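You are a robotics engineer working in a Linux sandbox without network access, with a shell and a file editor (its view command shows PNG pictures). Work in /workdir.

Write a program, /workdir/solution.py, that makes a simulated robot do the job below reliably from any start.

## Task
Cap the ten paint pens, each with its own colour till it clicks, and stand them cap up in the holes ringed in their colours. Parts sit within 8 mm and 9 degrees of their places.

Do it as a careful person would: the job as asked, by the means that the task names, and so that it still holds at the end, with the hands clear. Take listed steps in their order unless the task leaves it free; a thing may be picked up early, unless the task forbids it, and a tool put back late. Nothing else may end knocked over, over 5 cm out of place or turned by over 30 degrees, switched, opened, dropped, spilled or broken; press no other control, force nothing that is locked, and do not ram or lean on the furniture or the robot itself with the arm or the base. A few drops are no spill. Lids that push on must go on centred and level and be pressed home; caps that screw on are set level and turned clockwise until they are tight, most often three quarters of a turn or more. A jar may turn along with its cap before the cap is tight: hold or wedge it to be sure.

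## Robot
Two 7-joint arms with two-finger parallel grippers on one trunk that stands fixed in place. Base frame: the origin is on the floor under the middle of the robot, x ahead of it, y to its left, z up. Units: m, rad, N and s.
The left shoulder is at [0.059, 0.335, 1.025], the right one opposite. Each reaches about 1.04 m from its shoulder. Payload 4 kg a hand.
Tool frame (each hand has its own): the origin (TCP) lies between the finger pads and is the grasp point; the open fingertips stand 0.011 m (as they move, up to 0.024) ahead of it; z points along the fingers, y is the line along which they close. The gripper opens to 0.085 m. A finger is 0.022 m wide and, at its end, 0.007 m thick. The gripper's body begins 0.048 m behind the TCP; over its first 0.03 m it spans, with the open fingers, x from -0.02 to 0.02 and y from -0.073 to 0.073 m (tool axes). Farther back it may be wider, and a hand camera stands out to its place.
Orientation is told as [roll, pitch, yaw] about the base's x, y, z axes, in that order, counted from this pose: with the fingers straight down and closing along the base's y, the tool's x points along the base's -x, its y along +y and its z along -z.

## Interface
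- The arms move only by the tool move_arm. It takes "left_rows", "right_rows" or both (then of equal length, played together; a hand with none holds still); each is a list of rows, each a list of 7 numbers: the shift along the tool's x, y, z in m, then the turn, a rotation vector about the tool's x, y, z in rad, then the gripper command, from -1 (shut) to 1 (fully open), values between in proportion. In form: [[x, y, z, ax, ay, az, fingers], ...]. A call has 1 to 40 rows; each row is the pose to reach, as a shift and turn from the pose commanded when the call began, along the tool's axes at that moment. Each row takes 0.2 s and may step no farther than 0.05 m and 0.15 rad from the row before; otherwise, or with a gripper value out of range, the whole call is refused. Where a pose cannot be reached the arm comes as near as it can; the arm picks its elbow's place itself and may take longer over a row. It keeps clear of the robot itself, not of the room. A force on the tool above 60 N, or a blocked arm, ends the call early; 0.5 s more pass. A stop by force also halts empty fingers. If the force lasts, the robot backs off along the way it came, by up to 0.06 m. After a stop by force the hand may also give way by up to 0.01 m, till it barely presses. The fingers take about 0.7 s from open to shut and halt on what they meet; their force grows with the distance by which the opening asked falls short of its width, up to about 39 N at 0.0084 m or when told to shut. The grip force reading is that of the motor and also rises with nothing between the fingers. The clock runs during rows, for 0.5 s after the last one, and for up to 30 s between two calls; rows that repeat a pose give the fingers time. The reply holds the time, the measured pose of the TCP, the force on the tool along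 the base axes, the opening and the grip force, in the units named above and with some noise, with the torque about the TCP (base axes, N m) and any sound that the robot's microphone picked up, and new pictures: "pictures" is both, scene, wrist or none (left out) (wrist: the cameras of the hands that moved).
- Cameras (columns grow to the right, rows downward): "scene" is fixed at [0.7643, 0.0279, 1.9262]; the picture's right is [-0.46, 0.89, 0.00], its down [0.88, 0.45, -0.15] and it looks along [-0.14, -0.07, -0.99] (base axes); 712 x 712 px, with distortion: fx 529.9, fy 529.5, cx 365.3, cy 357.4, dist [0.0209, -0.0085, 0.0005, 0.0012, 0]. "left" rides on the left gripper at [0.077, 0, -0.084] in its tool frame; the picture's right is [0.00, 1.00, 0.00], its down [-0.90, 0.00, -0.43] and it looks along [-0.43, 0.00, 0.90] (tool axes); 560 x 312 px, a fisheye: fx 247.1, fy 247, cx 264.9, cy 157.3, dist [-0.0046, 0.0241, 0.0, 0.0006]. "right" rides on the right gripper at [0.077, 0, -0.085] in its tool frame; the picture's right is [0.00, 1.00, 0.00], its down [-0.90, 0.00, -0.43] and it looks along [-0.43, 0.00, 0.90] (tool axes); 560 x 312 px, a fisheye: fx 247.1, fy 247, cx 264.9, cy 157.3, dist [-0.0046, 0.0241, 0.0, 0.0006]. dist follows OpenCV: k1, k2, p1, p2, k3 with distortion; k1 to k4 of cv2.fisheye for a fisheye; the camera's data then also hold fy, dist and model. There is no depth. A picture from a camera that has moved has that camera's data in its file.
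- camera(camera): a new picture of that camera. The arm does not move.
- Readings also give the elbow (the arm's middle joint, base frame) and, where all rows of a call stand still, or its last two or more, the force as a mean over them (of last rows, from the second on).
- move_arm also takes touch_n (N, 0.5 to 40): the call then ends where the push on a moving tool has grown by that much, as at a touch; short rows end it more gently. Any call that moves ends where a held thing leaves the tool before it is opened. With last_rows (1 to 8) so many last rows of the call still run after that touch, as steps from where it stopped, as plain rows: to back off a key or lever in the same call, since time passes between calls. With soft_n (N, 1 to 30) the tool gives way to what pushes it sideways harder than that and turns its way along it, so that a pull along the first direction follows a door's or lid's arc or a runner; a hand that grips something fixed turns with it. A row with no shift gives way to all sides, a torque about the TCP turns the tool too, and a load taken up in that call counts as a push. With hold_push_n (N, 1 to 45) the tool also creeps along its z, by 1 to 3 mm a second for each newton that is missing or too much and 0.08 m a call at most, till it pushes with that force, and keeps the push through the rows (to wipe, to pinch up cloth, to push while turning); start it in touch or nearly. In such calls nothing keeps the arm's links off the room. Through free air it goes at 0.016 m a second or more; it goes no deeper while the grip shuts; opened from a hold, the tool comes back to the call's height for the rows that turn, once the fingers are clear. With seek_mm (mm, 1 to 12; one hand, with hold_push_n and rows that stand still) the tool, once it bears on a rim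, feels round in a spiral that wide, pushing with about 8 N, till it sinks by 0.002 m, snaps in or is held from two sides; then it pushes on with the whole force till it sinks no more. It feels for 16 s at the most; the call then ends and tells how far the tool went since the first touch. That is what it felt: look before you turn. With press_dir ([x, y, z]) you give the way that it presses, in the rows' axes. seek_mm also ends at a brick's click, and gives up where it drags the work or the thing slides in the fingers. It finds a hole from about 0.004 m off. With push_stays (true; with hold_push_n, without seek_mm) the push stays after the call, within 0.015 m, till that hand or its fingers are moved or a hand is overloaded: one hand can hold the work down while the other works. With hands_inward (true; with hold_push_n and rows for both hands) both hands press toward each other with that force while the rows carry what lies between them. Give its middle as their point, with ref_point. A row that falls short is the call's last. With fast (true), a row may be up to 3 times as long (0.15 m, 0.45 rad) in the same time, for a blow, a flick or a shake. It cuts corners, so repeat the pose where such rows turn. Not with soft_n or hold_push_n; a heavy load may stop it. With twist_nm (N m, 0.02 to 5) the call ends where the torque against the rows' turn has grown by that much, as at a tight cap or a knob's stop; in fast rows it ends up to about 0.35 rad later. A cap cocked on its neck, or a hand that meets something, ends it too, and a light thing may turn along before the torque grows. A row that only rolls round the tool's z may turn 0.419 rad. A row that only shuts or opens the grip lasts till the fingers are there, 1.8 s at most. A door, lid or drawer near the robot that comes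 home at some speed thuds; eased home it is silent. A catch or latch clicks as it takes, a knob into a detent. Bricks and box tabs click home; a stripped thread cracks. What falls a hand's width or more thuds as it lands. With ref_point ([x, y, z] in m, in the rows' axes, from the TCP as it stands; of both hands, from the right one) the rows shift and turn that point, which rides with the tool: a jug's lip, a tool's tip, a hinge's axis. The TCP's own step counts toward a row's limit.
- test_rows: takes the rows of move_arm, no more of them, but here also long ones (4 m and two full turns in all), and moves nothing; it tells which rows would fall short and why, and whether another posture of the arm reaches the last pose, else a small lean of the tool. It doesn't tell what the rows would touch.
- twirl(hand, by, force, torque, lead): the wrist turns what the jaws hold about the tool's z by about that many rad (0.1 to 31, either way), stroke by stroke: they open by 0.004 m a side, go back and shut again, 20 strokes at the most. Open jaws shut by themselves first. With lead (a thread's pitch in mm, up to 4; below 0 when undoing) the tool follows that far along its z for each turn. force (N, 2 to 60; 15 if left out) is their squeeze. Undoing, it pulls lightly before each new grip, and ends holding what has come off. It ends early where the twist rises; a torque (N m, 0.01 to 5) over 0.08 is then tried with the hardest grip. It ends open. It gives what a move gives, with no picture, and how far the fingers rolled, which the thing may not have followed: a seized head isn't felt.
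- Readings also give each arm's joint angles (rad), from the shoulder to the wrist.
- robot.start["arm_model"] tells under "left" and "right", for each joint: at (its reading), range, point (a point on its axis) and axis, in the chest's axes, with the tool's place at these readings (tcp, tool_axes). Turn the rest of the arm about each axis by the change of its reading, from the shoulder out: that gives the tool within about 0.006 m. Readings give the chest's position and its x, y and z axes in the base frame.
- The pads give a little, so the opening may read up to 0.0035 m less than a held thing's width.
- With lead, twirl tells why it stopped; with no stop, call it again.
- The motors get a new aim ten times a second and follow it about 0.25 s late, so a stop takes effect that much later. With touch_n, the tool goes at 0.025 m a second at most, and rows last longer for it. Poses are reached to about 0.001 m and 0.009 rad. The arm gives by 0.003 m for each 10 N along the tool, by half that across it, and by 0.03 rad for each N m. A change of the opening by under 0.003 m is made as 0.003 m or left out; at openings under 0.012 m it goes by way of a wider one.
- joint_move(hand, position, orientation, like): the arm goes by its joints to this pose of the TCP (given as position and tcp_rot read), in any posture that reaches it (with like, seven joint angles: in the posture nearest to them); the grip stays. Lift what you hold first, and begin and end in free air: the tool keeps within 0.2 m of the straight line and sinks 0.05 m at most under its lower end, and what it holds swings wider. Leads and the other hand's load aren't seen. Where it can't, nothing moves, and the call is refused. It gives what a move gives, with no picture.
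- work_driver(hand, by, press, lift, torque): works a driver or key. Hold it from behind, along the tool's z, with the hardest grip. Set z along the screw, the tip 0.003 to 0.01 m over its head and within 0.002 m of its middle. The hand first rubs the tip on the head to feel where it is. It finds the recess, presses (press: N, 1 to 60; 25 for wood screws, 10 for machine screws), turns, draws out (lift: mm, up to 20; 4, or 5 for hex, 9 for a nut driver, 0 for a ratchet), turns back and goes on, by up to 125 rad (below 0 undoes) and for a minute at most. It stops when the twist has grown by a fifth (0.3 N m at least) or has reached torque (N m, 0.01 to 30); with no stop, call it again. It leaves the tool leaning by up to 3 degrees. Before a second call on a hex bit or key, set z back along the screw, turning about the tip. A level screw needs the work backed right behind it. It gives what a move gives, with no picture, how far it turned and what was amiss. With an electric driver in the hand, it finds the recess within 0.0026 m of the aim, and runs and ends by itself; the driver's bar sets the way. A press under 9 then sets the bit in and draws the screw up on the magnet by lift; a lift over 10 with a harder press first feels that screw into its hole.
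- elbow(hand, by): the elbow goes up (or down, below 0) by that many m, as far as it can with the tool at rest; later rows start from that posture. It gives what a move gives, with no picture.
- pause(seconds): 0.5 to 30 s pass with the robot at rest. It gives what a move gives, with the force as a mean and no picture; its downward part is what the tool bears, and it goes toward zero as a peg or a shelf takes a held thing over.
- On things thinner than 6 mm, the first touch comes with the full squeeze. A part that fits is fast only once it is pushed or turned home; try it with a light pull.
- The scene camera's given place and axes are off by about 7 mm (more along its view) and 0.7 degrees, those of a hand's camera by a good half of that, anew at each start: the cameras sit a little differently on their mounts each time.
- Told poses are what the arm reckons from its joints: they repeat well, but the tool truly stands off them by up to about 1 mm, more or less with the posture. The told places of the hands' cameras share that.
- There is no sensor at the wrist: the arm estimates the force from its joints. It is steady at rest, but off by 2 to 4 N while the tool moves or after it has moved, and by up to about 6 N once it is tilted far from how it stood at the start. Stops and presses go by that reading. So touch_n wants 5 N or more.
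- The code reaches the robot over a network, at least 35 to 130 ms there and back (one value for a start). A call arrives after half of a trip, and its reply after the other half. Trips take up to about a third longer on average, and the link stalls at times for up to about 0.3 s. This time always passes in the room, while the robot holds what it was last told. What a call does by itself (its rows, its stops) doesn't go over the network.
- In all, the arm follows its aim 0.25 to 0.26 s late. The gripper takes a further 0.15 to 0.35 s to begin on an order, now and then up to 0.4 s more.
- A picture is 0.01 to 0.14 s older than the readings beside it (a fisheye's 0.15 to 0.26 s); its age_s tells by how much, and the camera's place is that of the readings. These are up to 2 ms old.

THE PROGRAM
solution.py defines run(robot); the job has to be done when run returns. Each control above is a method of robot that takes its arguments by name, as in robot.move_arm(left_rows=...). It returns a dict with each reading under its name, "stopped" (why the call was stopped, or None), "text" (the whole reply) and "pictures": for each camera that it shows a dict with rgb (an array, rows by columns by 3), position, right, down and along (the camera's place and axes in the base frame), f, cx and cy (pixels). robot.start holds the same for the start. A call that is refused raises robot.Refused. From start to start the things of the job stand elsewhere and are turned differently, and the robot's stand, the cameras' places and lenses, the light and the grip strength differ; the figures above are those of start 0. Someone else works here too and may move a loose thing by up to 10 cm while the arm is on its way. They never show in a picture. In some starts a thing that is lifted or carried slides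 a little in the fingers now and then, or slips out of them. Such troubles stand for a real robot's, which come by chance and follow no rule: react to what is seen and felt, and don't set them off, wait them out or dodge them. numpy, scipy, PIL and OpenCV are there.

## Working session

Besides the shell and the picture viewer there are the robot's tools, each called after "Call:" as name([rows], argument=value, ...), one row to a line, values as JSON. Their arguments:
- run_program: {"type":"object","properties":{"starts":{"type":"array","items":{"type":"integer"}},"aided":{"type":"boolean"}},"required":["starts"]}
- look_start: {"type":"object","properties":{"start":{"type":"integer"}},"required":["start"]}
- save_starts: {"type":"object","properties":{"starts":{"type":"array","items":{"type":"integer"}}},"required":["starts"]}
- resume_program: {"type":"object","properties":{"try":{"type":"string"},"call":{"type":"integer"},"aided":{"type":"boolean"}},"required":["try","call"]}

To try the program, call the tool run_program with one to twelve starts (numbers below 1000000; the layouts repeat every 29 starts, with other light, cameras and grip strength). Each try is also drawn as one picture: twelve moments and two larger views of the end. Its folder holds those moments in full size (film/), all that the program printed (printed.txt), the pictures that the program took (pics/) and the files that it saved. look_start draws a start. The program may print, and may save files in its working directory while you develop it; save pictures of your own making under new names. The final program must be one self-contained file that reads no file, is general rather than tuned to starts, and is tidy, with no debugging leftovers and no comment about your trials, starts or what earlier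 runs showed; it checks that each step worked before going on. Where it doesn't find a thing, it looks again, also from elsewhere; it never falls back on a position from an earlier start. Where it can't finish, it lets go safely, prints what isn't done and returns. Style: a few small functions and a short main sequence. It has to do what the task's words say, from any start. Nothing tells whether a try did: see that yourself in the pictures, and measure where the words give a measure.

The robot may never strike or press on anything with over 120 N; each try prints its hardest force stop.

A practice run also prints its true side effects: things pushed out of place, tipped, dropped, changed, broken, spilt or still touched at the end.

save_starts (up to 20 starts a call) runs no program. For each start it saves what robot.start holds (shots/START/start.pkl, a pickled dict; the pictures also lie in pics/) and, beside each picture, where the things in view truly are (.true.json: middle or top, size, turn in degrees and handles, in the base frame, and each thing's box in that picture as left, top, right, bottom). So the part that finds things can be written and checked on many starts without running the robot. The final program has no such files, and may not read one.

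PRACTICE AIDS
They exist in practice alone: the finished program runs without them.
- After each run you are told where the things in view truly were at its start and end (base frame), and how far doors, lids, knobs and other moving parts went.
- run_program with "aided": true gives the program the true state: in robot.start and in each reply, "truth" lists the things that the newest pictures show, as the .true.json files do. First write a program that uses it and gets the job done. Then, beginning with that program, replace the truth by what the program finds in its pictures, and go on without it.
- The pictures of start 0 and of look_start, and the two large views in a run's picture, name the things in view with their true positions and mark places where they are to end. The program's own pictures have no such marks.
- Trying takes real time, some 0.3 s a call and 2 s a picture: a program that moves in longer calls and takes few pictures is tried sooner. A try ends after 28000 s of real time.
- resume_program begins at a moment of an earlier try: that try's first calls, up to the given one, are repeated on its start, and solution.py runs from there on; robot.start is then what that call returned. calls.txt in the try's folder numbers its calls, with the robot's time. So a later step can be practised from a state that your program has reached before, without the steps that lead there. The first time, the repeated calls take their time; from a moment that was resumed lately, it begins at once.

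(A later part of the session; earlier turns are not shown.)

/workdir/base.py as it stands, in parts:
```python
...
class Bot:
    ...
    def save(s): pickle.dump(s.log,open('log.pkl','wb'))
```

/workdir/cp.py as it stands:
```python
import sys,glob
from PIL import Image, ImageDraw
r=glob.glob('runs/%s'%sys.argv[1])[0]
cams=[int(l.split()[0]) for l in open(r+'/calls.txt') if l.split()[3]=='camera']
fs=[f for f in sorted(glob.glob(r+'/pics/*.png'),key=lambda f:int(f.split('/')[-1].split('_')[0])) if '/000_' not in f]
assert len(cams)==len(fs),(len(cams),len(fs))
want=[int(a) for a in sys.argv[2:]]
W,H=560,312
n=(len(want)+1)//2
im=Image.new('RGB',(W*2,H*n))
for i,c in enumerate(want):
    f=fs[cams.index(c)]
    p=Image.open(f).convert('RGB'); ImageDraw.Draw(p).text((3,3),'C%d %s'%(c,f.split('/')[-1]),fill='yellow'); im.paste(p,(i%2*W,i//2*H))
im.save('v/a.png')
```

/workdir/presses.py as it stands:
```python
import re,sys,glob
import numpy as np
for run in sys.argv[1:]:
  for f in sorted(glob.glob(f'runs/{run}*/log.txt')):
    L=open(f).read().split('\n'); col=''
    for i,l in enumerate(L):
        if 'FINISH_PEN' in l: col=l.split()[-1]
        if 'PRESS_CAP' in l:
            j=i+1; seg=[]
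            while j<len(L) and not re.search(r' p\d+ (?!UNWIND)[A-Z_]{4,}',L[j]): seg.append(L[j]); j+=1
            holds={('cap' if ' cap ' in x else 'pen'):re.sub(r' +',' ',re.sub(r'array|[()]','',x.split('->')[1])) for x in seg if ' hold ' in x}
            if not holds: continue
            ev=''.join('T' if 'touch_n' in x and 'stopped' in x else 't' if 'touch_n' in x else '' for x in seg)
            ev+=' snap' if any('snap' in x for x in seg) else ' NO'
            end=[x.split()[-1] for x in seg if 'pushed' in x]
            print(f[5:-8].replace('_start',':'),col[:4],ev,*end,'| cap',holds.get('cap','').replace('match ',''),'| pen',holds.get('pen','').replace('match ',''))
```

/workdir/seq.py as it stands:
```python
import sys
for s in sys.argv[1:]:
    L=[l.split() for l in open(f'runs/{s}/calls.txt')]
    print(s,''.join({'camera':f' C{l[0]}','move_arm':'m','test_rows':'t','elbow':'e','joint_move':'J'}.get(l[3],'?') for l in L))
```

Call:
run_program(starts=[148,149,150,151,152,153], aided=false)

```text
start 148: the program ran to its end; ended at 774 s after 523 calls; force stops 0; side effects: none; picture: runs/033_start148/film.png
truly, at the start (base frame, m): pen stand middle [0.618, -0.005, 0.783], turned -21.0 degrees; red paint pen middle [0.551, 0.243, 0.781], turned -90.0 degrees; orange paint pen middle [0.573, -0.221, 0.781], turned -90.0 degrees; yellow paint pen middle [0.551, 0.311, 0.781], turned -90.0 degrees; green paint pen middle [0.551, 0.175, 0.781], turned -90.0 degrees; teal paint pen middle [0.573, -0.289, 0.781], turned -90.0 degrees; blue paint pen middle [0.573, -0.255, 0.781], turned -90.0 degrees; purple paint pen middle [0.551, 0.277, 0.781], turned -90.0 degrees; pink paint pen middle [0.573, -0.187, 0.781], turned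 -90.0 degrees; brown paint pen middle [0.573, -0.323, 0.781], turned -90.0 degrees; black paint pen middle [0.551, 0.209, 0.781], turned -90.0 degrees; red pen cap middle [0.476, -0.367, 0.768], turned 0.0 degrees; orange pen cap middle [0.709, -0.315, 0.768], turned -174.0 degrees; yellow pen cap middle [0.561, 0.388, 0.774], turned -45.0 degrees; green pen cap middle [0.556, -0.36, 0.774], turned 12.0 degrees; teal pen cap middle [0.483, 0.433, 0.768], turned -96.0 degrees
truly, at the end (base frame, m): pen stand middle [0.618, -0.005, 0.783], turned -21.0 degrees; red paint pen middle [0.549, 0.046, 0.835], turned -100.0 degrees; orange paint pen middle [0.593, 0.029, 0.835], turned -105.0 degrees; yellow paint pen middle [0.636, 0.012, 0.836], turned -29.0 degrees; green paint pen middle [0.679, -0.004, 0.836], turned -134.0 degrees; teal paint pen middle [0.722, -0.021, 0.837], turned -28.0 degrees; blue paint pen middle [0.513, 0.01, 0.834], turned 31.0 degrees; purple paint pen middle [0.556, -0.007, 0.835], turned -83.0 degrees; pink paint pen middle [0.598, -0.023, 0.835], turned -12.0 degrees; brown paint pen middle [0.642, -0.039, 0.836], turned -106.0 degrees; black paint pen middle [0.684, -0.056, 0.836], turned -38.0 degrees; red pen cap middle [0.549, 0.046, 0.885], turned 148.0 degrees; orange pen cap middle [0.592, 0.029, 0.886], turned 11.0 degrees; yellow pen cap middle [0.635, 0.012, 0.887], turned 97.0 degrees; green pen cap middle [0.678, -0.004, 0.887], turned 138.0 degrees; teal pen cap middle [0.721, -0.021, 0.888], turned -122.0 degrees
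All ten pens are capped and stand in their holes.

start 149: the program ran to its end; ended at 763 s after 517 calls; force stops 0; side effects: none; picture: runs/033_start149/film.png
truly, at the start (base frame, m): pen stand middle [0.636, -0.036, 0.781], turned 3.0 degrees; red paint pen middle [0.604, 0.296, 0.781], turned -90.0 degrees; orange paint pen middle [0.629, -0.199, 0.781], turned -84.0 degrees; yellow paint pen middle [0.604, 0.364, 0.781], turned -90.0 degrees; green paint pen middle [0.605, 0.228, 0.781], turned -90.0 degrees; teal paint pen middle [0.636, -0.267, 0.781], turned -84.0 degrees; blue paint pen middle [0.633, -0.233, 0.781], turned -84.0 degrees; purple paint pen middle [0.604, 0.33, 0.781], turned -90.0 degrees; pink paint pen middle [0.625, -0.165, 0.781], turned -84.0 degrees; brown paint pen middle [0.64, -0.301, 0.781], turned -84.0 degrees; black paint pen middle [0.605, 0.262, 0.781], turned -90.0 degrees; red pen cap middle [0.525, -0.224, 0.768], turned -7.0 degrees; orange pen cap middle [0.595, -0.489, 0.768], turned -121.0 degrees; yellow pen cap middle [0.678, 0.436, 0.774], turned -16.0 degrees; green pen cap middle [0.717, -0.366, 0.774], turned -13.0 degrees; teal pen cap middle [0.542, 0.403, 0.786], turned -90.0 degrees
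truly, at the end (base frame, m): pen stand middle [0.636, -0.036, 0.781], turned 3.0 degrees; red paint pen middle [0.554, -0.018, 0.834], turned -98.0 degrees; orange paint pen middle [0.6, -0.015, 0.834], turned -91.0 degrees; yellow paint pen middle [0.645, -0.012, 0.834], turned -30.0 degrees; green paint pen middle [0.691, -0.01, 0.834], turned -126.0 degrees; teal paint pen middle [0.739, -0.007, 0.834], turned 6.0 degrees; blue paint pen middle [0.534, -0.065, 0.834], turned 15.0 degrees; purple paint pen middle [0.58, -0.063, 0.834], turned -115.0 degrees; pink paint pen middle [0.627, -0.059, 0.834], turned -5.0 degrees; brown paint pen middle [0.671, -0.057, 0.834], turned -123.0 degrees; black paint pen middle [0.719, -0.054, 0.834], turned -15.0 degrees; red pen cap middle [0.554, -0.019, 0.885], turned 173.0 degrees; orange pen cap middle [0.6, -0.015, 0.885], turned 12.0 degrees; yellow pen cap middle [0.645, -0.012, 0.885], turned -102.0 degrees; green pen cap middle [0.691, -0.01, 0.885], turned -63.0 degrees; teal pen cap middle [0.739, -0.007, 0.885], turned -86.0 degrees
All ten pens are capped and stand in their holes.

start 150: the program ran to its end; ended at 911 s after 572 calls; force stops 0; side effects: none; picture: runs/033_start150/film.png
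truly, at the start (base frame, m): pen stand middle [0.633, -0.002, 0.781], turned -118.0 degrees; red paint pen middle [0.623, 0.255, 0.781], turned -90.0 degrees; orange paint pen middle [0.633, -0.218, 0.781], turned -90.0 degrees; yellow paint pen middle [0.623, 0.323, 0.781], turned -90.0 degrees; green paint pen middle [0.623, 0.187, 0.781], turned -90.0 degrees; teal paint pen middle [0.633, -0.286, 0.781], turned -90.0 degrees; blue paint pen middle [0.633, -0.252, 0.781], turned -90.0 degrees; purple paint pen middle [0.623, 0.289, 0.781], turned -90.0 degrees; pink paint pen middle [0.633, -0.184, 0.781], turned -90.0 degrees; brown paint pen middle [0.633, -0.32, 0.781], turned -90.0 degrees; black paint pen middle [0.623, 0.221, 0.781], turned -90.0 degrees; red pen cap middle [0.603, -0.365, 0.774], turned -177.0 degrees; orange pen cap middle [0.648, -0.349, 0.774], turned -152.0 degrees; yellow pen cap middle [0.625, 0.363, 0.786], turned -90.0 degrees; green pen cap middle [0.588, -0.437, 0.768], turned -93.0 degrees; teal pen cap middle [0.583, 0.361, 0.774], turned -55.0 degrees
truly, at the end (base frame, m): pen stand middle [0.633, -0.002, 0.781], turned -118.0 degrees; red paint pen middle [0.691, 0.059, 0.834], turned -152.0 degrees; orange paint pen middle [0.67, 0.019, 0.834], turned -155.0 degrees; yellow paint pen middle [0.648, -0.024, 0.834], turned -112.0 degrees; green paint pen middle [0.626, -0.063, 0.834], turned 163.0 degrees; teal paint pen middle [0.605, -0.105, 0.834], turned -47.0 degrees; blue paint pen middle [0.661, 0.099, 0.834], turned -55.0 degrees; purple paint pen middle [0.639, 0.059, 0.834], turned -157.0 degrees; pink paint pen middle [0.618, 0.017, 0.834], turned -68.0 degrees; brown paint pen middle [0.597, -0.022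, 0.834], turned 178.0 degrees; black paint pen middle [0.576, -0.064, 0.834], turned -82.0 degrees; red pen cap middle [0.691, 0.059, 0.885], turned -58.0 degrees; orange pen cap middle [0.67, 0.019, 0.885], turned -52.0 degrees; yellow pen cap middle [0.648, -0.024, 0.885], turned 118.0 degrees; green pen cap middle [0.626, -0.063, 0.885], turned 72.0 degrees; teal pen cap middle [0.605, -0.105, 0.885], turned -150.0 degrees
All ten pens are capped and stand in their holes.

start 151: the program ran to its end; ended at 805 s after 556 calls; force stops 0; side effects: none; picture: runs/033_start151/film.png
truly, at the start (base frame, m): pen stand middle [0.609, -0.042, 0.781], turned -66.0 degrees; red paint pen middle [0.573, 0.205, 0.781], turned -90.0 degrees; orange paint pen middle [0.582, -0.27, 0.781], turned -86.0 degrees; yellow paint pen middle [0.573, 0.273, 0.781], turned -90.0 degrees; green paint pen middle [0.573, 0.137, 0.781], turned -90.0 degrees; teal paint pen middle [0.587, -0.338, 0.781], turned -86.0 degrees; blue paint pen middle [0.585, -0.304, 0.781], turned -86.0 degrees; purple paint pen middle [0.573, 0.239, 0.781], turned -90.0 degrees; pink paint pen middle [0.58, -0.236, 0.781], turned -86.0 degrees; brown paint pen middle [0.589, -0.372, 0.781], turned -86.0 degrees; black paint pen middle [0.573, 0.171, 0.781], turned -90.0 degrees; red pen cap middle [0.672, -0.41, 0.786], turned -163.0 degrees; orange pen cap middle [0.622, -0.404, 0.774], turned -86.0 degrees; yellow pen cap middle [0.511, 0.349, 0.774], turned -73.0 degrees; green pen cap middle [0.473, -0.358, 0.768], turned 174.0 degrees; teal pen cap middle [0.475, 0.109, 0.768], turned 17.0 degrees
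truly, at the end (base frame, m): pen stand middle [0.609, -0.042, 0.781], turned -66.0 degrees; red paint pen middle [0.597, 0.04, 0.834], turned -145.0 degrees; orange paint pen middle [0.617, -0.002, 0.834], turned -137.0 degrees; yellow paint pen middle [0.634, -0.044, 0.834], turned -7.0 degrees; green paint pen middle [0.654, -0.086, 0.834], turned -157.0 degrees; teal paint pen middle [0.672, -0.128, 0.834], turned -49.0 degrees; blue paint pen middle [0.546, 0.044, 0.834], turned -1.0 degrees; purple paint pen middle [0.565, 0.0, 0.834], turned -155.0 degrees; pink paint pen middle [0.584, -0.04, 0.834], turned -9.0 degrees; brown paint pen middle [0.603, -0.085, 0.834], turned -125.0 degrees; black paint pen middle [0.621, -0.126, 0.834], turned -47.0 degrees; red pen cap middle [0.597, 0.04, 0.885], turned -129.0 degrees; orange pen cap middle [0.617, -0.002, 0.885], turned -24.0 degrees; yellow pen cap middle [0.634, -0.044, 0.885], turned -111.0 degrees; green pen cap middle [0.654, -0.086, 0.885], turned 115.0 degrees; teal pen cap middle [0.672, -0.128, 0.885], turned 113.0 degrees
All ten pens are capped and stand in their holes.

start 152: the program ran to its end; ended at 836 s after 563 calls; force stops 0; side effects: none; picture: runs/033_start152/film.png
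truly, at the start (base frame, m): pen stand middle [0.697, -0.04, 0.781], turned 99.0 degrees; red paint pen middle [0.623, 0.205, 0.781], turned -90.0 degrees; orange paint pen middle [0.623, -0.271, 0.781], turned -90.0 degrees; yellow paint pen middle [0.623, 0.273, 0.781], turned -90.0 degrees; green paint pen middle [0.623, 0.137, 0.781], turned -90.0 degrees; teal paint pen middle [0.623, -0.339, 0.781], turned -90.0 degrees; blue paint pen middle [0.623, -0.305, 0.781], turned -90.0 degrees; purple paint pen middle [0.623, 0.239, 0.781], turned -90.0 degrees; pink paint pen middle [0.623, -0.237, 0.781], turned -90.0 degrees; brown paint pen middle [0.623, -0.373, 0.781], turned -90.0 degrees; black paint pen middle [0.623, 0.171, 0.781], turned -90.0 degrees; red pen cap middle [0.512, -0.304, 0.768], turned 176.0 degrees; orange pen cap middle [0.751, -0.488, 0.768], turned -20.0 degrees; yellow pen cap middle [0.642, 0.353, 0.775], turned -47.0 degrees; green pen cap middle [0.525, -0.377, 0.768], turned -3.0 degrees; teal pen cap middle [0.524, 0.151, 0.768], turned 5.0 degrees
truly, at the end (base frame, m): pen stand middle [0.697, -0.04, 0.781], turned 99.0 degrees; red paint pen middle [0.687, -0.123, 0.834], turned -152.0 degrees; orange paint pen middle [0.68, -0.077, 0.834], turned -138.0 degrees; yellow paint pen middle [0.672, -0.034, 0.834], turned -62.0 degrees; green paint pen middle [0.665, 0.014, 0.834], turned -123.0 degrees; teal paint pen middle [0.659, 0.058, 0.834], turned -13.0 degrees; blue paint pen middle [0.735, -0.138, 0.834], turned -53.0 degrees; purple paint pen middle [0.73, -0.093, 0.834], turned -153.0 degrees; pink paint pen middle [0.722, -0.049, 0.834], turned -27.0 degrees; brown paint pen middle [0.715, -0.001, 0.834],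 turned -40.0 degrees; black paint pen middle [0.708, 0.043, 0.834], turned -53.0 degrees; red pen cap middle [0.687, -0.123, 0.885], turned 57.0 degrees; orange pen cap middle [0.68, -0.077, 0.885], turned 117.0 degrees; yellow pen cap middle [0.672, -0.034, 0.885], turned 50.0 degrees; green pen cap middle [0.665, 0.014, 0.885], turned 149.0 degrees; teal pen cap middle [0.659, 0.058, 0.885], turned -70.0 degrees
Setback: the orange cap was missed
All ten pens are capped and stand in their holes.

start 153: the program ran to its end; ended at 819 s after 558 calls; force stops 0; side effects: none; picture: runs/033_start153/film.png
truly, at the start (base frame, m): pen stand middle [0.628, -0.065, 0.781], turned 20.0 degrees; red paint pen middle [0.623, 0.255, 0.781], turned -90.0 degrees; orange paint pen middle [0.623, -0.221, 0.781], turned -90.0 degrees; yellow paint pen middle [0.623, 0.323, 0.781], turned -90.0 degrees; green paint pen middle [0.623, 0.187, 0.781], turned -90.0 degrees; teal paint pen middle [0.623, -0.289, 0.781], turned -90.0 degrees; blue paint pen middle [0.623, -0.255, 0.781], turned -90.0 degrees; purple paint pen middle [0.623, 0.289, 0.781], turned -90.0 degrees; pink paint pen middle [0.623, -0.187, 0.781], turned -90.0 degrees; brown paint pen middle [0.623, -0.323, 0.781], turned -90.0 degrees; black paint pen middle [0.623, 0.221, 0.781], turned -90.0 degrees; red pen cap middle [0.561, -0.363, 0.786], turned -90.0 degrees; orange pen cap middle [0.727, -0.319, 0.768], turned -4.0 degrees; yellow pen cap middle [0.609, 0.409, 0.774], turned 78.0 degrees; green pen cap middle [0.752, -0.189, 0.768], turned 178.0 degrees; teal pen cap middle [0.526, 0.353, 0.768], turned -1.0 degrees
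truly, at the end (base frame, m): pen stand middle [0.628, -0.065, 0.781], turned 20.0 degrees; red paint pen middle [0.544, -0.071, 0.834], turned -152.0 degrees; orange paint pen middle [0.588, -0.056, 0.834], turned -83.0 degrees; yellow paint pen middle [0.631, -0.039, 0.834], turned -113.0 degrees; green paint pen middle [0.674, -0.025, 0.834], turned -121.0 degrees; teal paint pen middle [0.718, -0.008, 0.834], turned -29.0 degrees; blue paint pen middle [0.54, -0.122, 0.834], turned -16.0 degrees; purple paint pen middle [0.581, -0.105, 0.834], turned -129.0 degrees; pink paint pen middle [0.625, -0.091, 0.834], turned -11.0 degrees; brown paint pen middle [0.668, -0.076, 0.834], turned -139.0 degrees; black paint pen middle [0.713, -0.059, 0.834], turned -42.0 degrees; red pen cap middle [0.544, -0.071, 0.885], turned -60.0 degrees; orange pen cap middle [0.588, -0.056, 0.885], turned 170.0 degrees; yellow pen cap middle [0.631, -0.039, 0.885], turned 85.0 degrees; green pen cap middle [0.674, -0.025, 0.885], turned 140.0 degrees; teal pen cap middle [0.718, -0.008, 0.885], turned -154.0 degrees
All ten pens are capped and stand in their holes.
```

```bash
cd /workdir && md5sum solution.py && cat endview.py && OMP_NUM_THREADS=1 python3 endview.py 033
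```

```text
b1f77d1eb1fafbdab6f95c9743f1e7e7  solution.py
import sys,glob
from PIL import Image, ImageDraw
runs=sorted(glob.glob('runs/%s_start*'%sys.argv[1]))
W,H=560,312
for part in range(0,len(runs),4):
    rs=runs[part:part+4]
    im=Image.new('RGB',(W*2,H*len(rs)))
    for i,r in enumerate(rs):
        fs=sorted(glob.glob(r+'/pics/*.png')+glob.glob(r+'/pics/*.jpg'))[-2:]
        for j,f in enumerate(fs):
            p=Image.open(f).convert('RGB').resize((W,H)); ImageDraw.Draw(p).text((3,3),r[5:]+' '+f.split('/')[-1],fill='yellow'); im.paste(p,(j*W,i*H))
    im.save('v/end%d.png'%(part//4))
```

Call:
run_program(starts=[154,155,156,157,158,159], aided=false)

```text
start 154: the program ran to its end; ended at 880 s after 578 calls; force stops 0; side effects: none; picture: runs/034_start154/film.png
truly, at the start (base frame, m): pen stand middle [0.577, 0.053, 0.781], turned 24.0 degrees; red paint pen middle [0.586, 0.33, 0.781], turned -92.0 degrees; orange paint pen middle [0.573, -0.121, 0.781], turned -90.0 degrees; yellow paint pen middle [0.588, 0.398, 0.781], turned -92.0 degrees; green paint pen middle [0.584, 0.262, 0.781], turned -92.0 degrees; teal paint pen middle [0.573, -0.189, 0.781], turned -90.0 degrees; blue paint pen middle [0.573, -0.155, 0.781], turned -90.0 degrees; purple paint pen middle [0.587, 0.364, 0.781], turned -92.0 degrees; pink paint pen middle [0.573, -0.087, 0.781], turned -90.0 degrees; brown paint pen middle [0.573, -0.223, 0.781], turned -90.0 degrees; black paint pen middle [0.585, 0.296, 0.781], turned -92.0 degrees; red pen cap middle [0.471, -0.216, 0.768], turned 171.0 degrees; orange pen cap middle [0.606, -0.335, 0.768], turned 90.0 degrees; yellow pen cap middle [0.59, 0.476, 0.774], turned 51.0 degrees;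 green pen cap middle [0.474, -0.084, 0.768], turned 174.0 degrees; teal pen cap middle [0.468, 0.397, 0.768], turned 170.0 degrees
truly, at the end (base frame, m): pen stand middle [0.577, 0.053, 0.781], turned 24.0 degrees; red paint pen middle [0.495, 0.042, 0.834], turned 10.0 degrees; orange paint pen middle [0.536, 0.061, 0.834], turned -81.0 degrees; yellow paint pen middle [0.578, 0.078, 0.834], turned -135.0 degrees; green paint pen middle [0.62, 0.097, 0.834], turned 5.0 degrees; teal paint pen middle [0.663, 0.115, 0.834], turned 38.0 degrees; blue paint pen middle [0.493, -0.01, 0.834], turned 27.0 degrees; purple paint pen middle [0.535, 0.01, 0.834], turned -98.0 degrees; pink paint pen middle [0.576, 0.026, 0.834], turned 29.0 degrees; brown paint pen middle [0.618, 0.045, 0.834], turned -132.0 degrees; black paint pen middle [0.662, 0.064, 0.834], turned -16.0 degrees; red pen cap middle [0.495, 0.042, 0.885], turned 124.0 degrees; orange pen cap middle [0.536, 0.061, 0.885], turned 172.0 degrees; yellow pen cap middle [0.578, 0.078, 0.885], turned 101.0 degrees; green pen cap middle [0.62, 0.097, 0.885], turned 114.0 degrees; teal pen cap middle [0.663, 0.115, 0.885], turned 114.0 degrees
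Setback: the brown cap was missed
All ten pens are capped and stand in their holes.

start 155: the program ran to its end; ended at 801 s after 555 calls; force stops 0; side effects: none; picture: runs/034_start155/film.png
truly, at the start (base frame, m): pen stand middle [0.785, 0.046, 0.781], turned -94.0 degrees; red paint pen middle [0.723, 0.305, 0.781], turned -90.0 degrees; orange paint pen middle [0.742, -0.174, 0.781], turned -85.0 degrees; yellow paint pen middle [0.723, 0.373, 0.781], turned -90.0 degrees; green paint pen middle [0.723, 0.237, 0.781], turned -90.0 degrees; teal paint pen middle [0.747, -0.242, 0.781], turned -85.0 degrees; blue paint pen middle [0.744, -0.208, 0.781], turned -85.0 degrees; purple paint pen middle [0.723, 0.339, 0.781], turned -90.0 degrees; pink paint pen middle [0.739, -0.14, 0.781], turned -85.0 degrees; brown paint pen middle [0.75, -0.276, 0.781], turned -85.0 degrees; black paint pen middle [0.723, 0.271, 0.781], turned -90.0 degrees; red pen cap middle [0.65, -0.287, 0.768], turned 6.0 degrees; orange pen cap middle [0.803, -0.315, 0.774], turned 33.0 degrees; yellow pen cap middle [0.602, 0.338, 0.768], turned -176.0 degrees; green pen cap middle [0.626, -0.382, 0.768], turned 176.0 degrees; teal pen cap middle [0.626, 0.51, 0.768], turned 33.0 degrees
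truly, at the end (base frame, m): pen stand middle [0.785, 0.046, 0.781], turned -94.0 degrees; red paint pen middle [0.814, 0.124, 0.834], turned -158.0 degrees; orange paint pen middle [0.81, 0.079, 0.834], turned -120.0 degrees; yellow paint pen middle [0.807, 0.034, 0.834], turned -145.0 degrees; green paint pen middle [0.805, -0.013, 0.834], turned -149.0 degrees; teal paint pen middle [0.801, -0.059, 0.834], turned -39.0 degrees; blue paint pen middle [0.769, 0.15, 0.834], turned -1.0 degrees; purple paint pen middle [0.766, 0.105, 0.834], turned -165.0 degrees; pink paint pen middle [0.761, 0.058, 0.834], turned -5.0 degrees; brown paint pen middle [0.76, 0.013, 0.834], turned -43.0 degrees; black paint pen middle [0.756, -0.033, 0.834], turned -48.0 degrees; red pen cap middle [0.814, 0.124, 0.885], turned 140.0 degrees; orange pen cap middle [0.81, 0.079, 0.885], turned 142.0 degrees; yellow pen cap middle [0.807, 0.034, 0.885], turned -77.0 degrees; green pen cap middle [0.805, -0.013, 0.885], turned 132.0 degrees; teal pen cap middle [0.801, -0.059, 0.885], turned 63.0 degrees
All ten pens are capped and stand in their holes.

start 156: the program ran to its end; ended at 923 s after 571 calls; force stops 0; side effects: none; picture: runs/034_start156/film.png
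truly, at the start (base frame, m): pen stand middle [0.649, 0.156, 0.782], turned 162.0 degrees; red paint pen middle [0.623, 0.355, 0.781], turned -90.0 degrees; orange paint pen middle [0.608, -0.123, 0.781], turned -78.0 degrees; yellow paint pen middle [0.623, 0.423, 0.781], turned -90.0 degrees; green paint pen middle [0.623, 0.287, 0.781], turned -90.0 degrees; teal paint pen middle [0.622, -0.19, 0.781], turned -78.0 degrees; blue paint pen middle [0.615, -0.156, 0.781], turned -78.0 degrees; purple paint pen middle [0.623, 0.389, 0.781], turned -90.0 degrees; pink paint pen middle [0.601, -0.09, 0.781], turned -78.0 degrees; brown paint pen middle [0.629, -0.223, 0.781], turned -78.0 degrees; black paint pen middle [0.623, 0.321, 0.781], turned -90.0 degrees; red pen cap middle [0.572, -0.314, 0.774], turned 17.0 degrees; orange pen cap middle [0.678, -0.29, 0.786], turned -78.0 degrees; yellow pen cap middle [0.743, 0.447, 0.768], turned 163.0 degrees; green pen cap middle [0.605, -0.432, 0.768], turned 10.0 degrees; teal pen cap middle [0.561, 0.504, 0.774], turned -104.0 degrees
truly, at the end (base frame, m): pen stand middle [0.649, 0.156, 0.783], turned 162.0 degrees; red paint pen middle [0.717, 0.109, 0.836], turned -140.0 degrees; orange paint pen middle [0.675, 0.123, 0.836], turned -105.0 degrees; yellow paint pen middle [0.631, 0.138, 0.835], turned -100.0 degrees; green paint pen middle [0.587, 0.152, 0.835], turned -121.0 degrees; teal paint pen middle [0.543, 0.166, 0.834], turned 58.0 degrees; blue paint pen middle [0.754, 0.146, 0.837], turned 16.0 degrees; purple paint pen middle [0.71, 0.16, 0.836], turned -155.0 degrees; pink paint pen middle [0.666, 0.174, 0.836], turned 33.0 degrees; brown paint pen middle [0.622, 0.188, 0.835], turned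 -90.0 degrees; black paint pen middle [0.578, 0.203, 0.835], turned 27.0 degrees; red pen cap middle [0.717, 0.109, 0.887], turned 152.0 degrees; orange pen cap middle [0.674, 0.123, 0.887], turned -14.0 degrees; yellow pen cap middle [0.63, 0.138, 0.886], turned 128.0 degrees; green pen cap middle [0.586, 0.152, 0.885], turned 151.0 degrees; teal pen cap middle [0.542, 0.166, 0.885], turned -32.0 degrees
Setback: the black cap slipped from the left hand
Setback: the purple cap slipped from the right hand
Setback: the purple capped pen missed its hole
Setback: the brown cap slipped from the right hand
All ten pens are capped and stand in their holes.

start 157: the program ran to its end; ended at 1295 s after 812 calls; force stops 0; side effects: none; picture: runs/034_start157/film.png
truly, at the start (base frame, m): pen stand middle [0.655, 0.076, 0.783], turned -175.0 degrees; red paint pen middle [0.623, 0.285, 0.781], turned -90.0 degrees; orange paint pen middle [0.623, -0.171, 0.781], turned -90.0 degrees; yellow paint pen middle [0.623, 0.353, 0.781], turned -90.0 degrees; green paint pen middle [0.623, 0.217, 0.781], turned -90.0 degrees; teal paint pen middle [0.623, -0.239, 0.781], turned -90.0 degrees; blue paint pen middle [0.623, -0.205, 0.781], turned -90.0 degrees; purple paint pen middle [0.623, 0.319, 0.781], turned -90.0 degrees; pink paint pen middle [0.623, -0.137, 0.781], turned -90.0 degrees; brown paint pen middle [0.623, -0.273, 0.781], turned -90.0 degrees; black paint pen middle [0.623, 0.251, 0.781], turned -90.0 degrees; red pen cap middle [0.577, -0.399, 0.768], turned -100.0 degrees; orange pen cap middle [0.724, -0.271, 0.768], turned -179.0 degrees; yellow pen cap middle [0.635, 0.485, 0.768], turned 117.0 degrees; green pen cap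 middle [0.625, -0.313, 0.786], turned -90.0 degrees; teal pen cap middle [0.561, 0.393, 0.786], turned -90.0 degrees
truly, at the end (base frame, m): pen stand middle [0.655, 0.076, 0.783], turned -175.0 degrees; red paint pen middle [0.738, 0.059, 0.837], turned -147.0 degrees; orange paint pen middle [0.692, 0.055, 0.836], turned -130.0 degrees; yellow paint pen middle [0.646, 0.052, 0.835], turned -164.0 degrees; green paint pen middle [0.599, 0.048, 0.835], turned -128.0 degrees; teal paint pen middle [0.554, 0.044, 0.834], turned -29.0 degrees; blue paint pen middle [0.756, 0.107, 0.837], turned -25.0 degrees; purple paint pen middle [0.729, 0.508, 0.768], turned -110.0 degrees; pink paint pen middle [0.664, 0.1, 0.836], turned -53.0 degrees; brown paint pen middle [0.618, 0.095, 0.835], turned -133.0 degrees; black paint pen middle [0.572, 0.092, 0.834], turned -41.0 degrees; red pen cap middle [0.737, 0.059, 0.887], turned -106.0 degrees; orange pen cap middle [0.691, 0.055, 0.887], turned -27.0 degrees; yellow pen cap middle [0.645, 0.052, 0.886], turned 38.0 degrees; green pen cap middle [0.599, 0.048, 0.886], turned -36.0 degrees; teal pen cap middle [0.553, 0.044, 0.885], turned -120.0 degrees
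Setback: the purple cap did not click; it stopped -19 mm short
Setback: the purple cap did not click; it stopped -25 mm short
Setback: the purple cap did not click; it stopped -24 mm short
Setback: the purple cap did not click; it stopped -4 mm short
Setback: the purple cap did not click; it stopped -26 mm short
Setback: the purple cap did not click; it stopped -44 mm short
Setback: the right hand did not get to its goal (out of reach)
Setback: the purple cap did not click; it stopped -22 mm short
Setback: the purple cap did not click; it stopped -22 mm short
Setback: the purple cap did not click; it stopped -17 mm short
Setback: the purple cap did not click; it stopped -21 mm short
Setback: the purple cap did not click; it stopped -18 mm short
Setback: the purple cap did not click; it stopped -19 mm short
Setback: the purple cap did not click; it stopped -16 mm short
Setback: the purple cap did not click; it stopped -17 mm short
Setback: the purple cap did not click; it stopped -27 mm short
Not done: purple

start 158: the program ran to its end; ended at 858 s after 543 calls; force stops 0; side effects: none; picture: runs/034_start158/film.png
truly, at the start (base frame, m): pen stand middle [0.627, 0.112, 0.781], turned -79.0 degrees; red paint pen middle [0.573, 0.355, 0.781], turned -90.0 degrees; orange paint pen middle [0.599, -0.131, 0.781], turned -97.0 degrees; yellow paint pen middle [0.573, 0.423, 0.781], turned -90.0 degrees; green paint pen middle [0.573, 0.287, 0.781], turned -90.0 degrees; teal paint pen middle [0.591, -0.199, 0.781], turned -97.0 degrees; blue paint pen middle [0.595, -0.165, 0.781], turned -97.0 degrees; purple paint pen middle [0.573, 0.389, 0.781], turned -90.0 degrees; pink paint pen middle [0.603, -0.098, 0.781], turned -97.0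 degrees; brown paint pen middle [0.587, -0.233, 0.781], turned -97.0 degrees; black paint pen middle [0.573, 0.321, 0.781], turned -90.0 degrees; red pen cap middle [0.507, -0.261, 0.774], turned -7.0 degrees; orange pen cap middle [0.612, -0.312, 0.786], turned -97.0 degrees; yellow pen cap middle [0.468, 0.329, 0.768], turned -11.0 degrees; green pen cap middle [0.585, -0.272, 0.786], turned -97.0 degrees; teal pen cap middle [0.684, 0.289, 0.768], turned 144.0 degrees
truly, at the end (base frame, m): pen stand middle [0.627, 0.112, 0.781], turned -79.0 degrees; red paint pen middle [0.634, 0.195, 0.834], turned -172.0 degrees; orange paint pen middle [0.642, 0.15, 0.834], turned -144.0 degrees; yellow paint pen middle [0.652, 0.105, 0.834], turned -114.0 degrees; green paint pen middle [0.662, 0.061, 0.834], turned -149.0 degrees; teal paint pen middle [0.671, 0.015, 0.834], turned 4.0 degrees; blue paint pen middle [0.583, 0.208, 0.834], turned -75.0 degrees; purple paint pen middle [0.593, 0.163, 0.834], turned -126.0 degrees; pink paint pen middle [0.603, 0.119, 0.834], turned 11.0 degrees; brown paint pen middle [0.612, 0.073, 0.834], turned -159.0 degrees; black paint pen middle [0.62, 0.028, 0.834], turned -15.0 degrees; red pen cap middle [0.634, 0.195, 0.885], turned 135.0 degrees; orange pen cap middle [0.642, 0.15, 0.885], turned -77.0 degrees; yellow pen cap middle [0.652, 0.105, 0.885], turned -48.0 degrees; green pen cap middle [0.662, 0.061, 0.885], turned -67.0 degrees; teal pen cap middle [0.671, 0.015, 0.885], turned 121.0 degrees
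All ten pens are capped and stand in their holes.

start 159: the program ran to its end; ended at 809 s after 525 calls; force stops 0; side effects: none; picture: runs/034_start159/film.png
truly, at the start (base frame, m): pen stand middle [0.692, 0.037, 0.781], turned -58.0 degrees; red paint pen middle [0.673, 0.305, 0.781], turned -90.0 degrees; orange paint pen middle [0.688, -0.19, 0.781], turned -92.0 degrees; yellow paint pen middle [0.673, 0.373, 0.781], turned -90.0 degrees; green paint pen middle [0.673, 0.237, 0.781], turned -90.0 degrees; teal paint pen middle [0.686, -0.258, 0.781], turned -92.0 degrees; blue paint pen middle [0.687, -0.224, 0.781], turned -92.0 degrees; purple paint pen middle [0.673, 0.339, 0.781], turned -90.0 degrees; pink paint pen middle [0.689, -0.156, 0.781], turned -92.0 degrees; brown paint pen middle [0.685, -0.292, 0.781], turned -92.0 degrees; black paint pen middle [0.673, 0.271, 0.781], turned -90.0 degrees; red pen cap middle [0.578, -0.23, 0.768], turned -4.0 degrees; orange pen cap middle [0.751, -0.372, 0.774], turned 40.0 degrees; yellow pen cap middle [0.637, 0.41, 0.774], turned 73.0 degrees; green pen cap middle [0.718, -0.333, 0.774], turned -15.0 degrees; teal pen cap middle [0.675, 0.449, 0.774], turned -7.0 degrees
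truly, at the end (base frame, m): pen stand middle [0.692, 0.037, 0.781], turned -58.0 degrees; red paint pen middle [0.669, 0.117, 0.834], turned -142.0 degrees; orange paint pen middle [0.693, 0.078, 0.834], turned -130.0 degrees; yellow paint pen middle [0.718, 0.039, 0.834], turned -130.0 degrees; green paint pen middle [0.742, 0.001, 0.834], turned -150.0 degrees; teal paint pen middle [0.767, -0.039, 0.834], turned -31.0 degrees; blue paint pen middle [0.617, 0.111, 0.834], turned 24.0 degrees; purple paint pen middle [0.643, 0.073, 0.834], turned -147.0 degrees; pink paint pen middle [0.667, 0.033, 0.834], turned 11.0 degrees; brown paint pen middle [0.691, -0.005, 0.834], turned -136.0 degrees; black paint pen middle [0.716, -0.045, 0.834], turned -17.0 degrees; red pen cap middle [0.669, 0.117, 0.885], turned -74.0 degrees; orange pen cap middle [0.693, 0.078, 0.885], turned 130.0 degrees; yellow pen cap middle [0.718, 0.039, 0.885], turned 75.0 degrees; green pen cap middle [0.742, 0.001, 0.885], turned -61.0 degrees; teal pen cap middle [0.767, -0.039, 0.885], turned -134.0 degrees
All ten pens are capped and stand in their holes.
```

```bash
cd /workdir && python3 - <<'E'
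import glob
from PIL import Image, ImageDraw
runs=sorted(glob.glob('runs/03[34]_start*'))
im=Image.new('RGB',(1680,4*312))
for i,r in enumerate(runs):
    f=sorted(glob.glob(r+'/pics/*.png'),key=lambda f:int(f.split('/')[-1].split('_')[0]))[-2]
    p=Image.open(f).convert('RGB'); ImageDraw.Draw(p).text((3,3),r[5:],fill='yellow'); im.paste(p,(i%3*560,i//3*312))
im.save('v/end0.png')
E
python3 seq.py 034_start157
```

```text
034_start157 etm C4 C5tm C8 C9tm C12 C13tm C16 C17tm C20 C21eetm C26 C27tm C30m C32mmmtm C38m C40mmm C44tm C47 C48mmmmmmmetm C59 C60mmmmmtm C68 C69mmmm C74 C75tm C78m C80mmmtm C86m C88mmm C92tm C95 C96mmmmmmmtm C106 C107mmmmmtm C115 C116mmmm C121 C122tm C125m C127mmmtm C133 C134mmmmmtm C142m C144mmm C148tm C151 C152mmmmmtm C160 C161mmmmmtm C169 C170mmmm C175 C176tm C179m C181mmmtm C187m C189mmm C193etm C197 C198mmmmmtm C206 C207mmmmmtm C215 C216mmmm C221 C222tm C225m C227mmmtm C233m C235mmm C239tm C242 C243mmmmmtm C251 C252mmmmmtm C260 C261mmmm C266 C267tm C270m C272mmmtm C278m C280mmmtmmmmmtm C292m C294mmm C298tm C301 C302mmmmmmmmtm C313 C314mmmmmmmmtm C325 C326mmmmmmmmtm C337 C338mmmmmmmmtmmmmmtmmmmmtmtm C363m C365mmmtm C371m C373mmmtmmmmmtm C385m C387mmm C391tm C394 C395mmmmmetm C404 C405mmmmmtm C413 C414mmmm C419 C420tm C423m C425mmmtm C431m C433mmmtmmmmmtm C445m C447mmm C451tm C454 C455mmmmmtm C463 C464mmmmmtm C472 C473mmmm C478 C479tm C482m C484mmmtm C490m C492mmm C496etm C500 C501mmmmmtm C509 C510mmmmmetm C519 C520mmmm C525 C526tm C529m C531mmmtm C537m C539mmmetmmmmmtm C552m C554mmm C558tm C561 C562mmmmmtm C570 C571mmmmmtm C579 C580mmmm C585 C586tm C589m C591mmmtm C597m C599mmm C603tm C606 C607mmmmmmmtm C617 C618mmmmmmmtm C628 C629mtm C633 C634mmmtmmmmmtmmmmmtmtm C654m C656mmmtm C662m C664mmm C668tm C671 C672mmmmmmmmtm C683 C684mmmmmmmmtm C695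 C696mmmmmmmmtm C707 C708mmmmmmmmtmmmmmtmmmmmtmtm C733m C735mmmtm C741m C743mmm C747tm C750 C751mmmmmmmmtm C762 C763mmmmmmmmtm C774 C775mmmmmmmmtm C786 C787mmmmmmmmetmmmmmtmmmmmtmtm
```

View /workdir/v/end0.png

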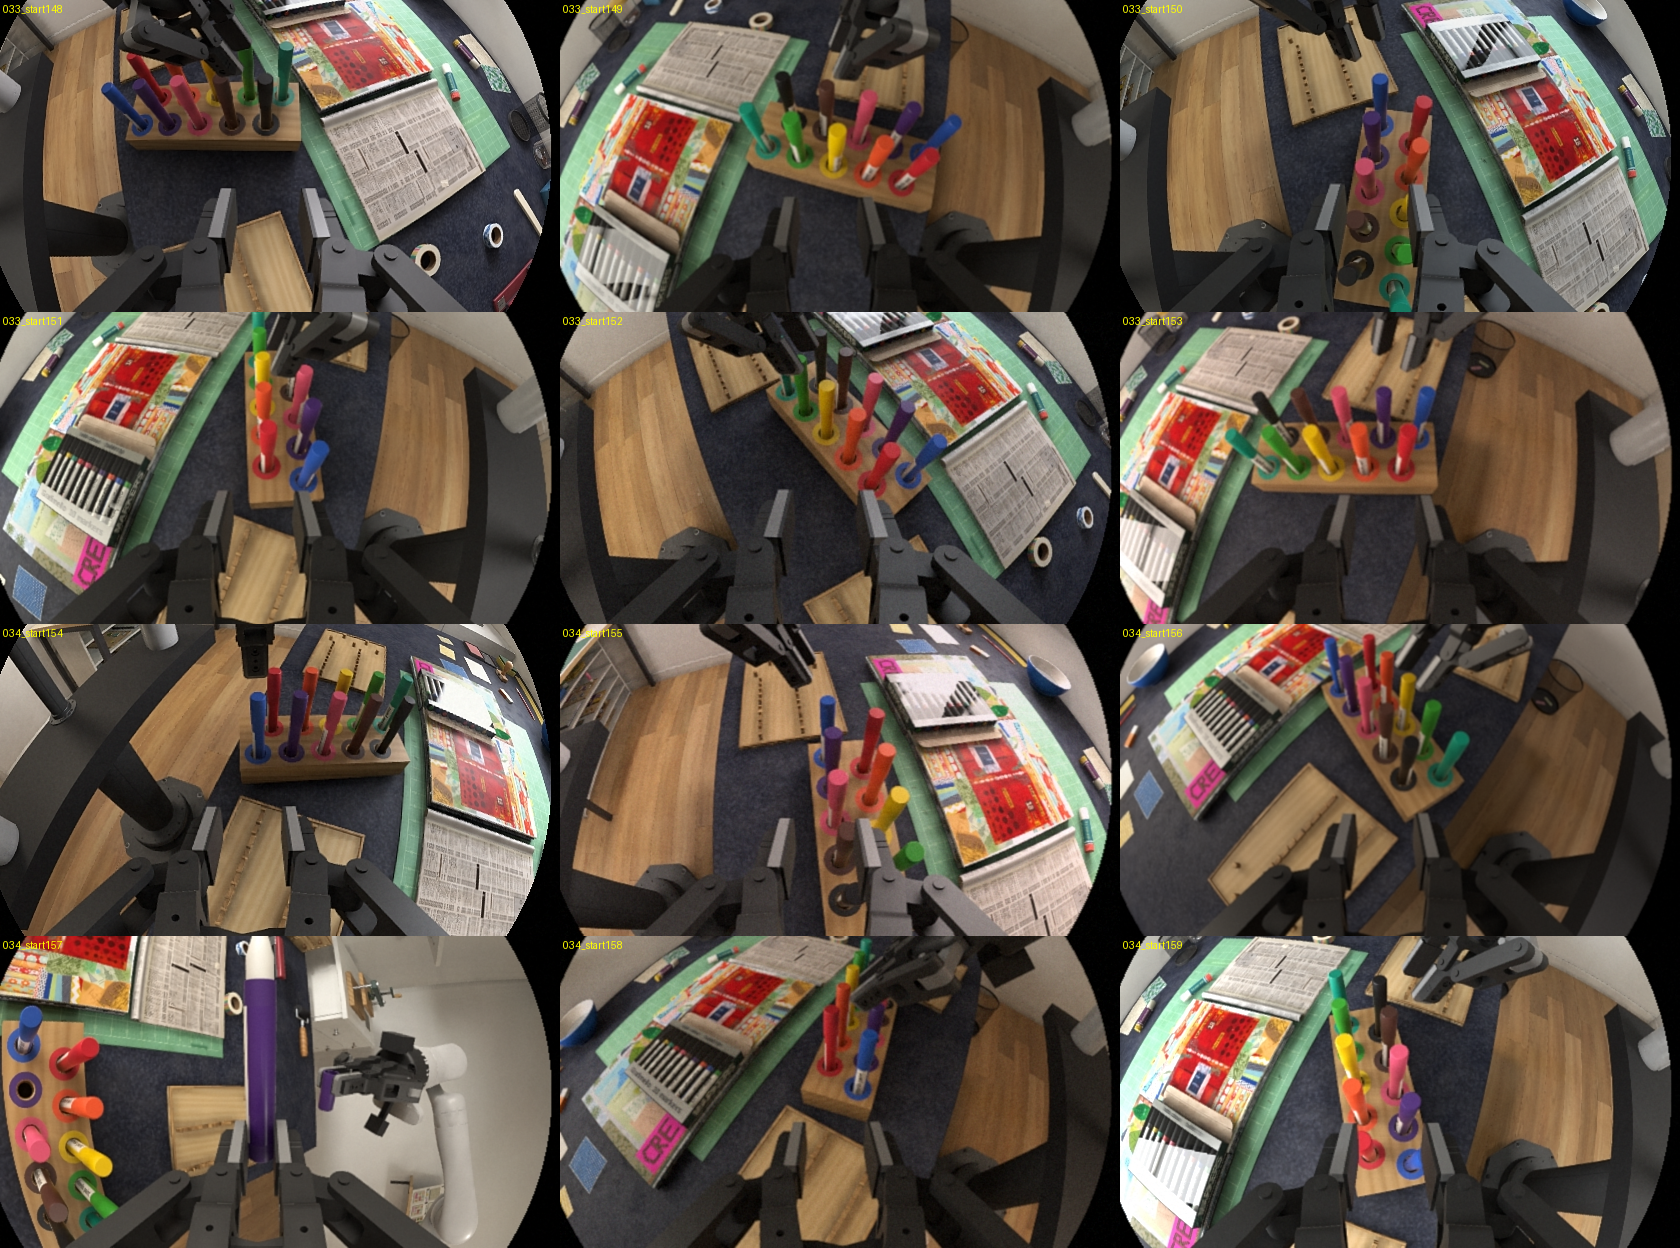

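```bash
cd /workdir && python3 cp.py 034_start157 301 302 313 314 606 607 617 618 671 672 && python3 presses.py 034 2>&1 | tail -20
```

```text
(no output)
```

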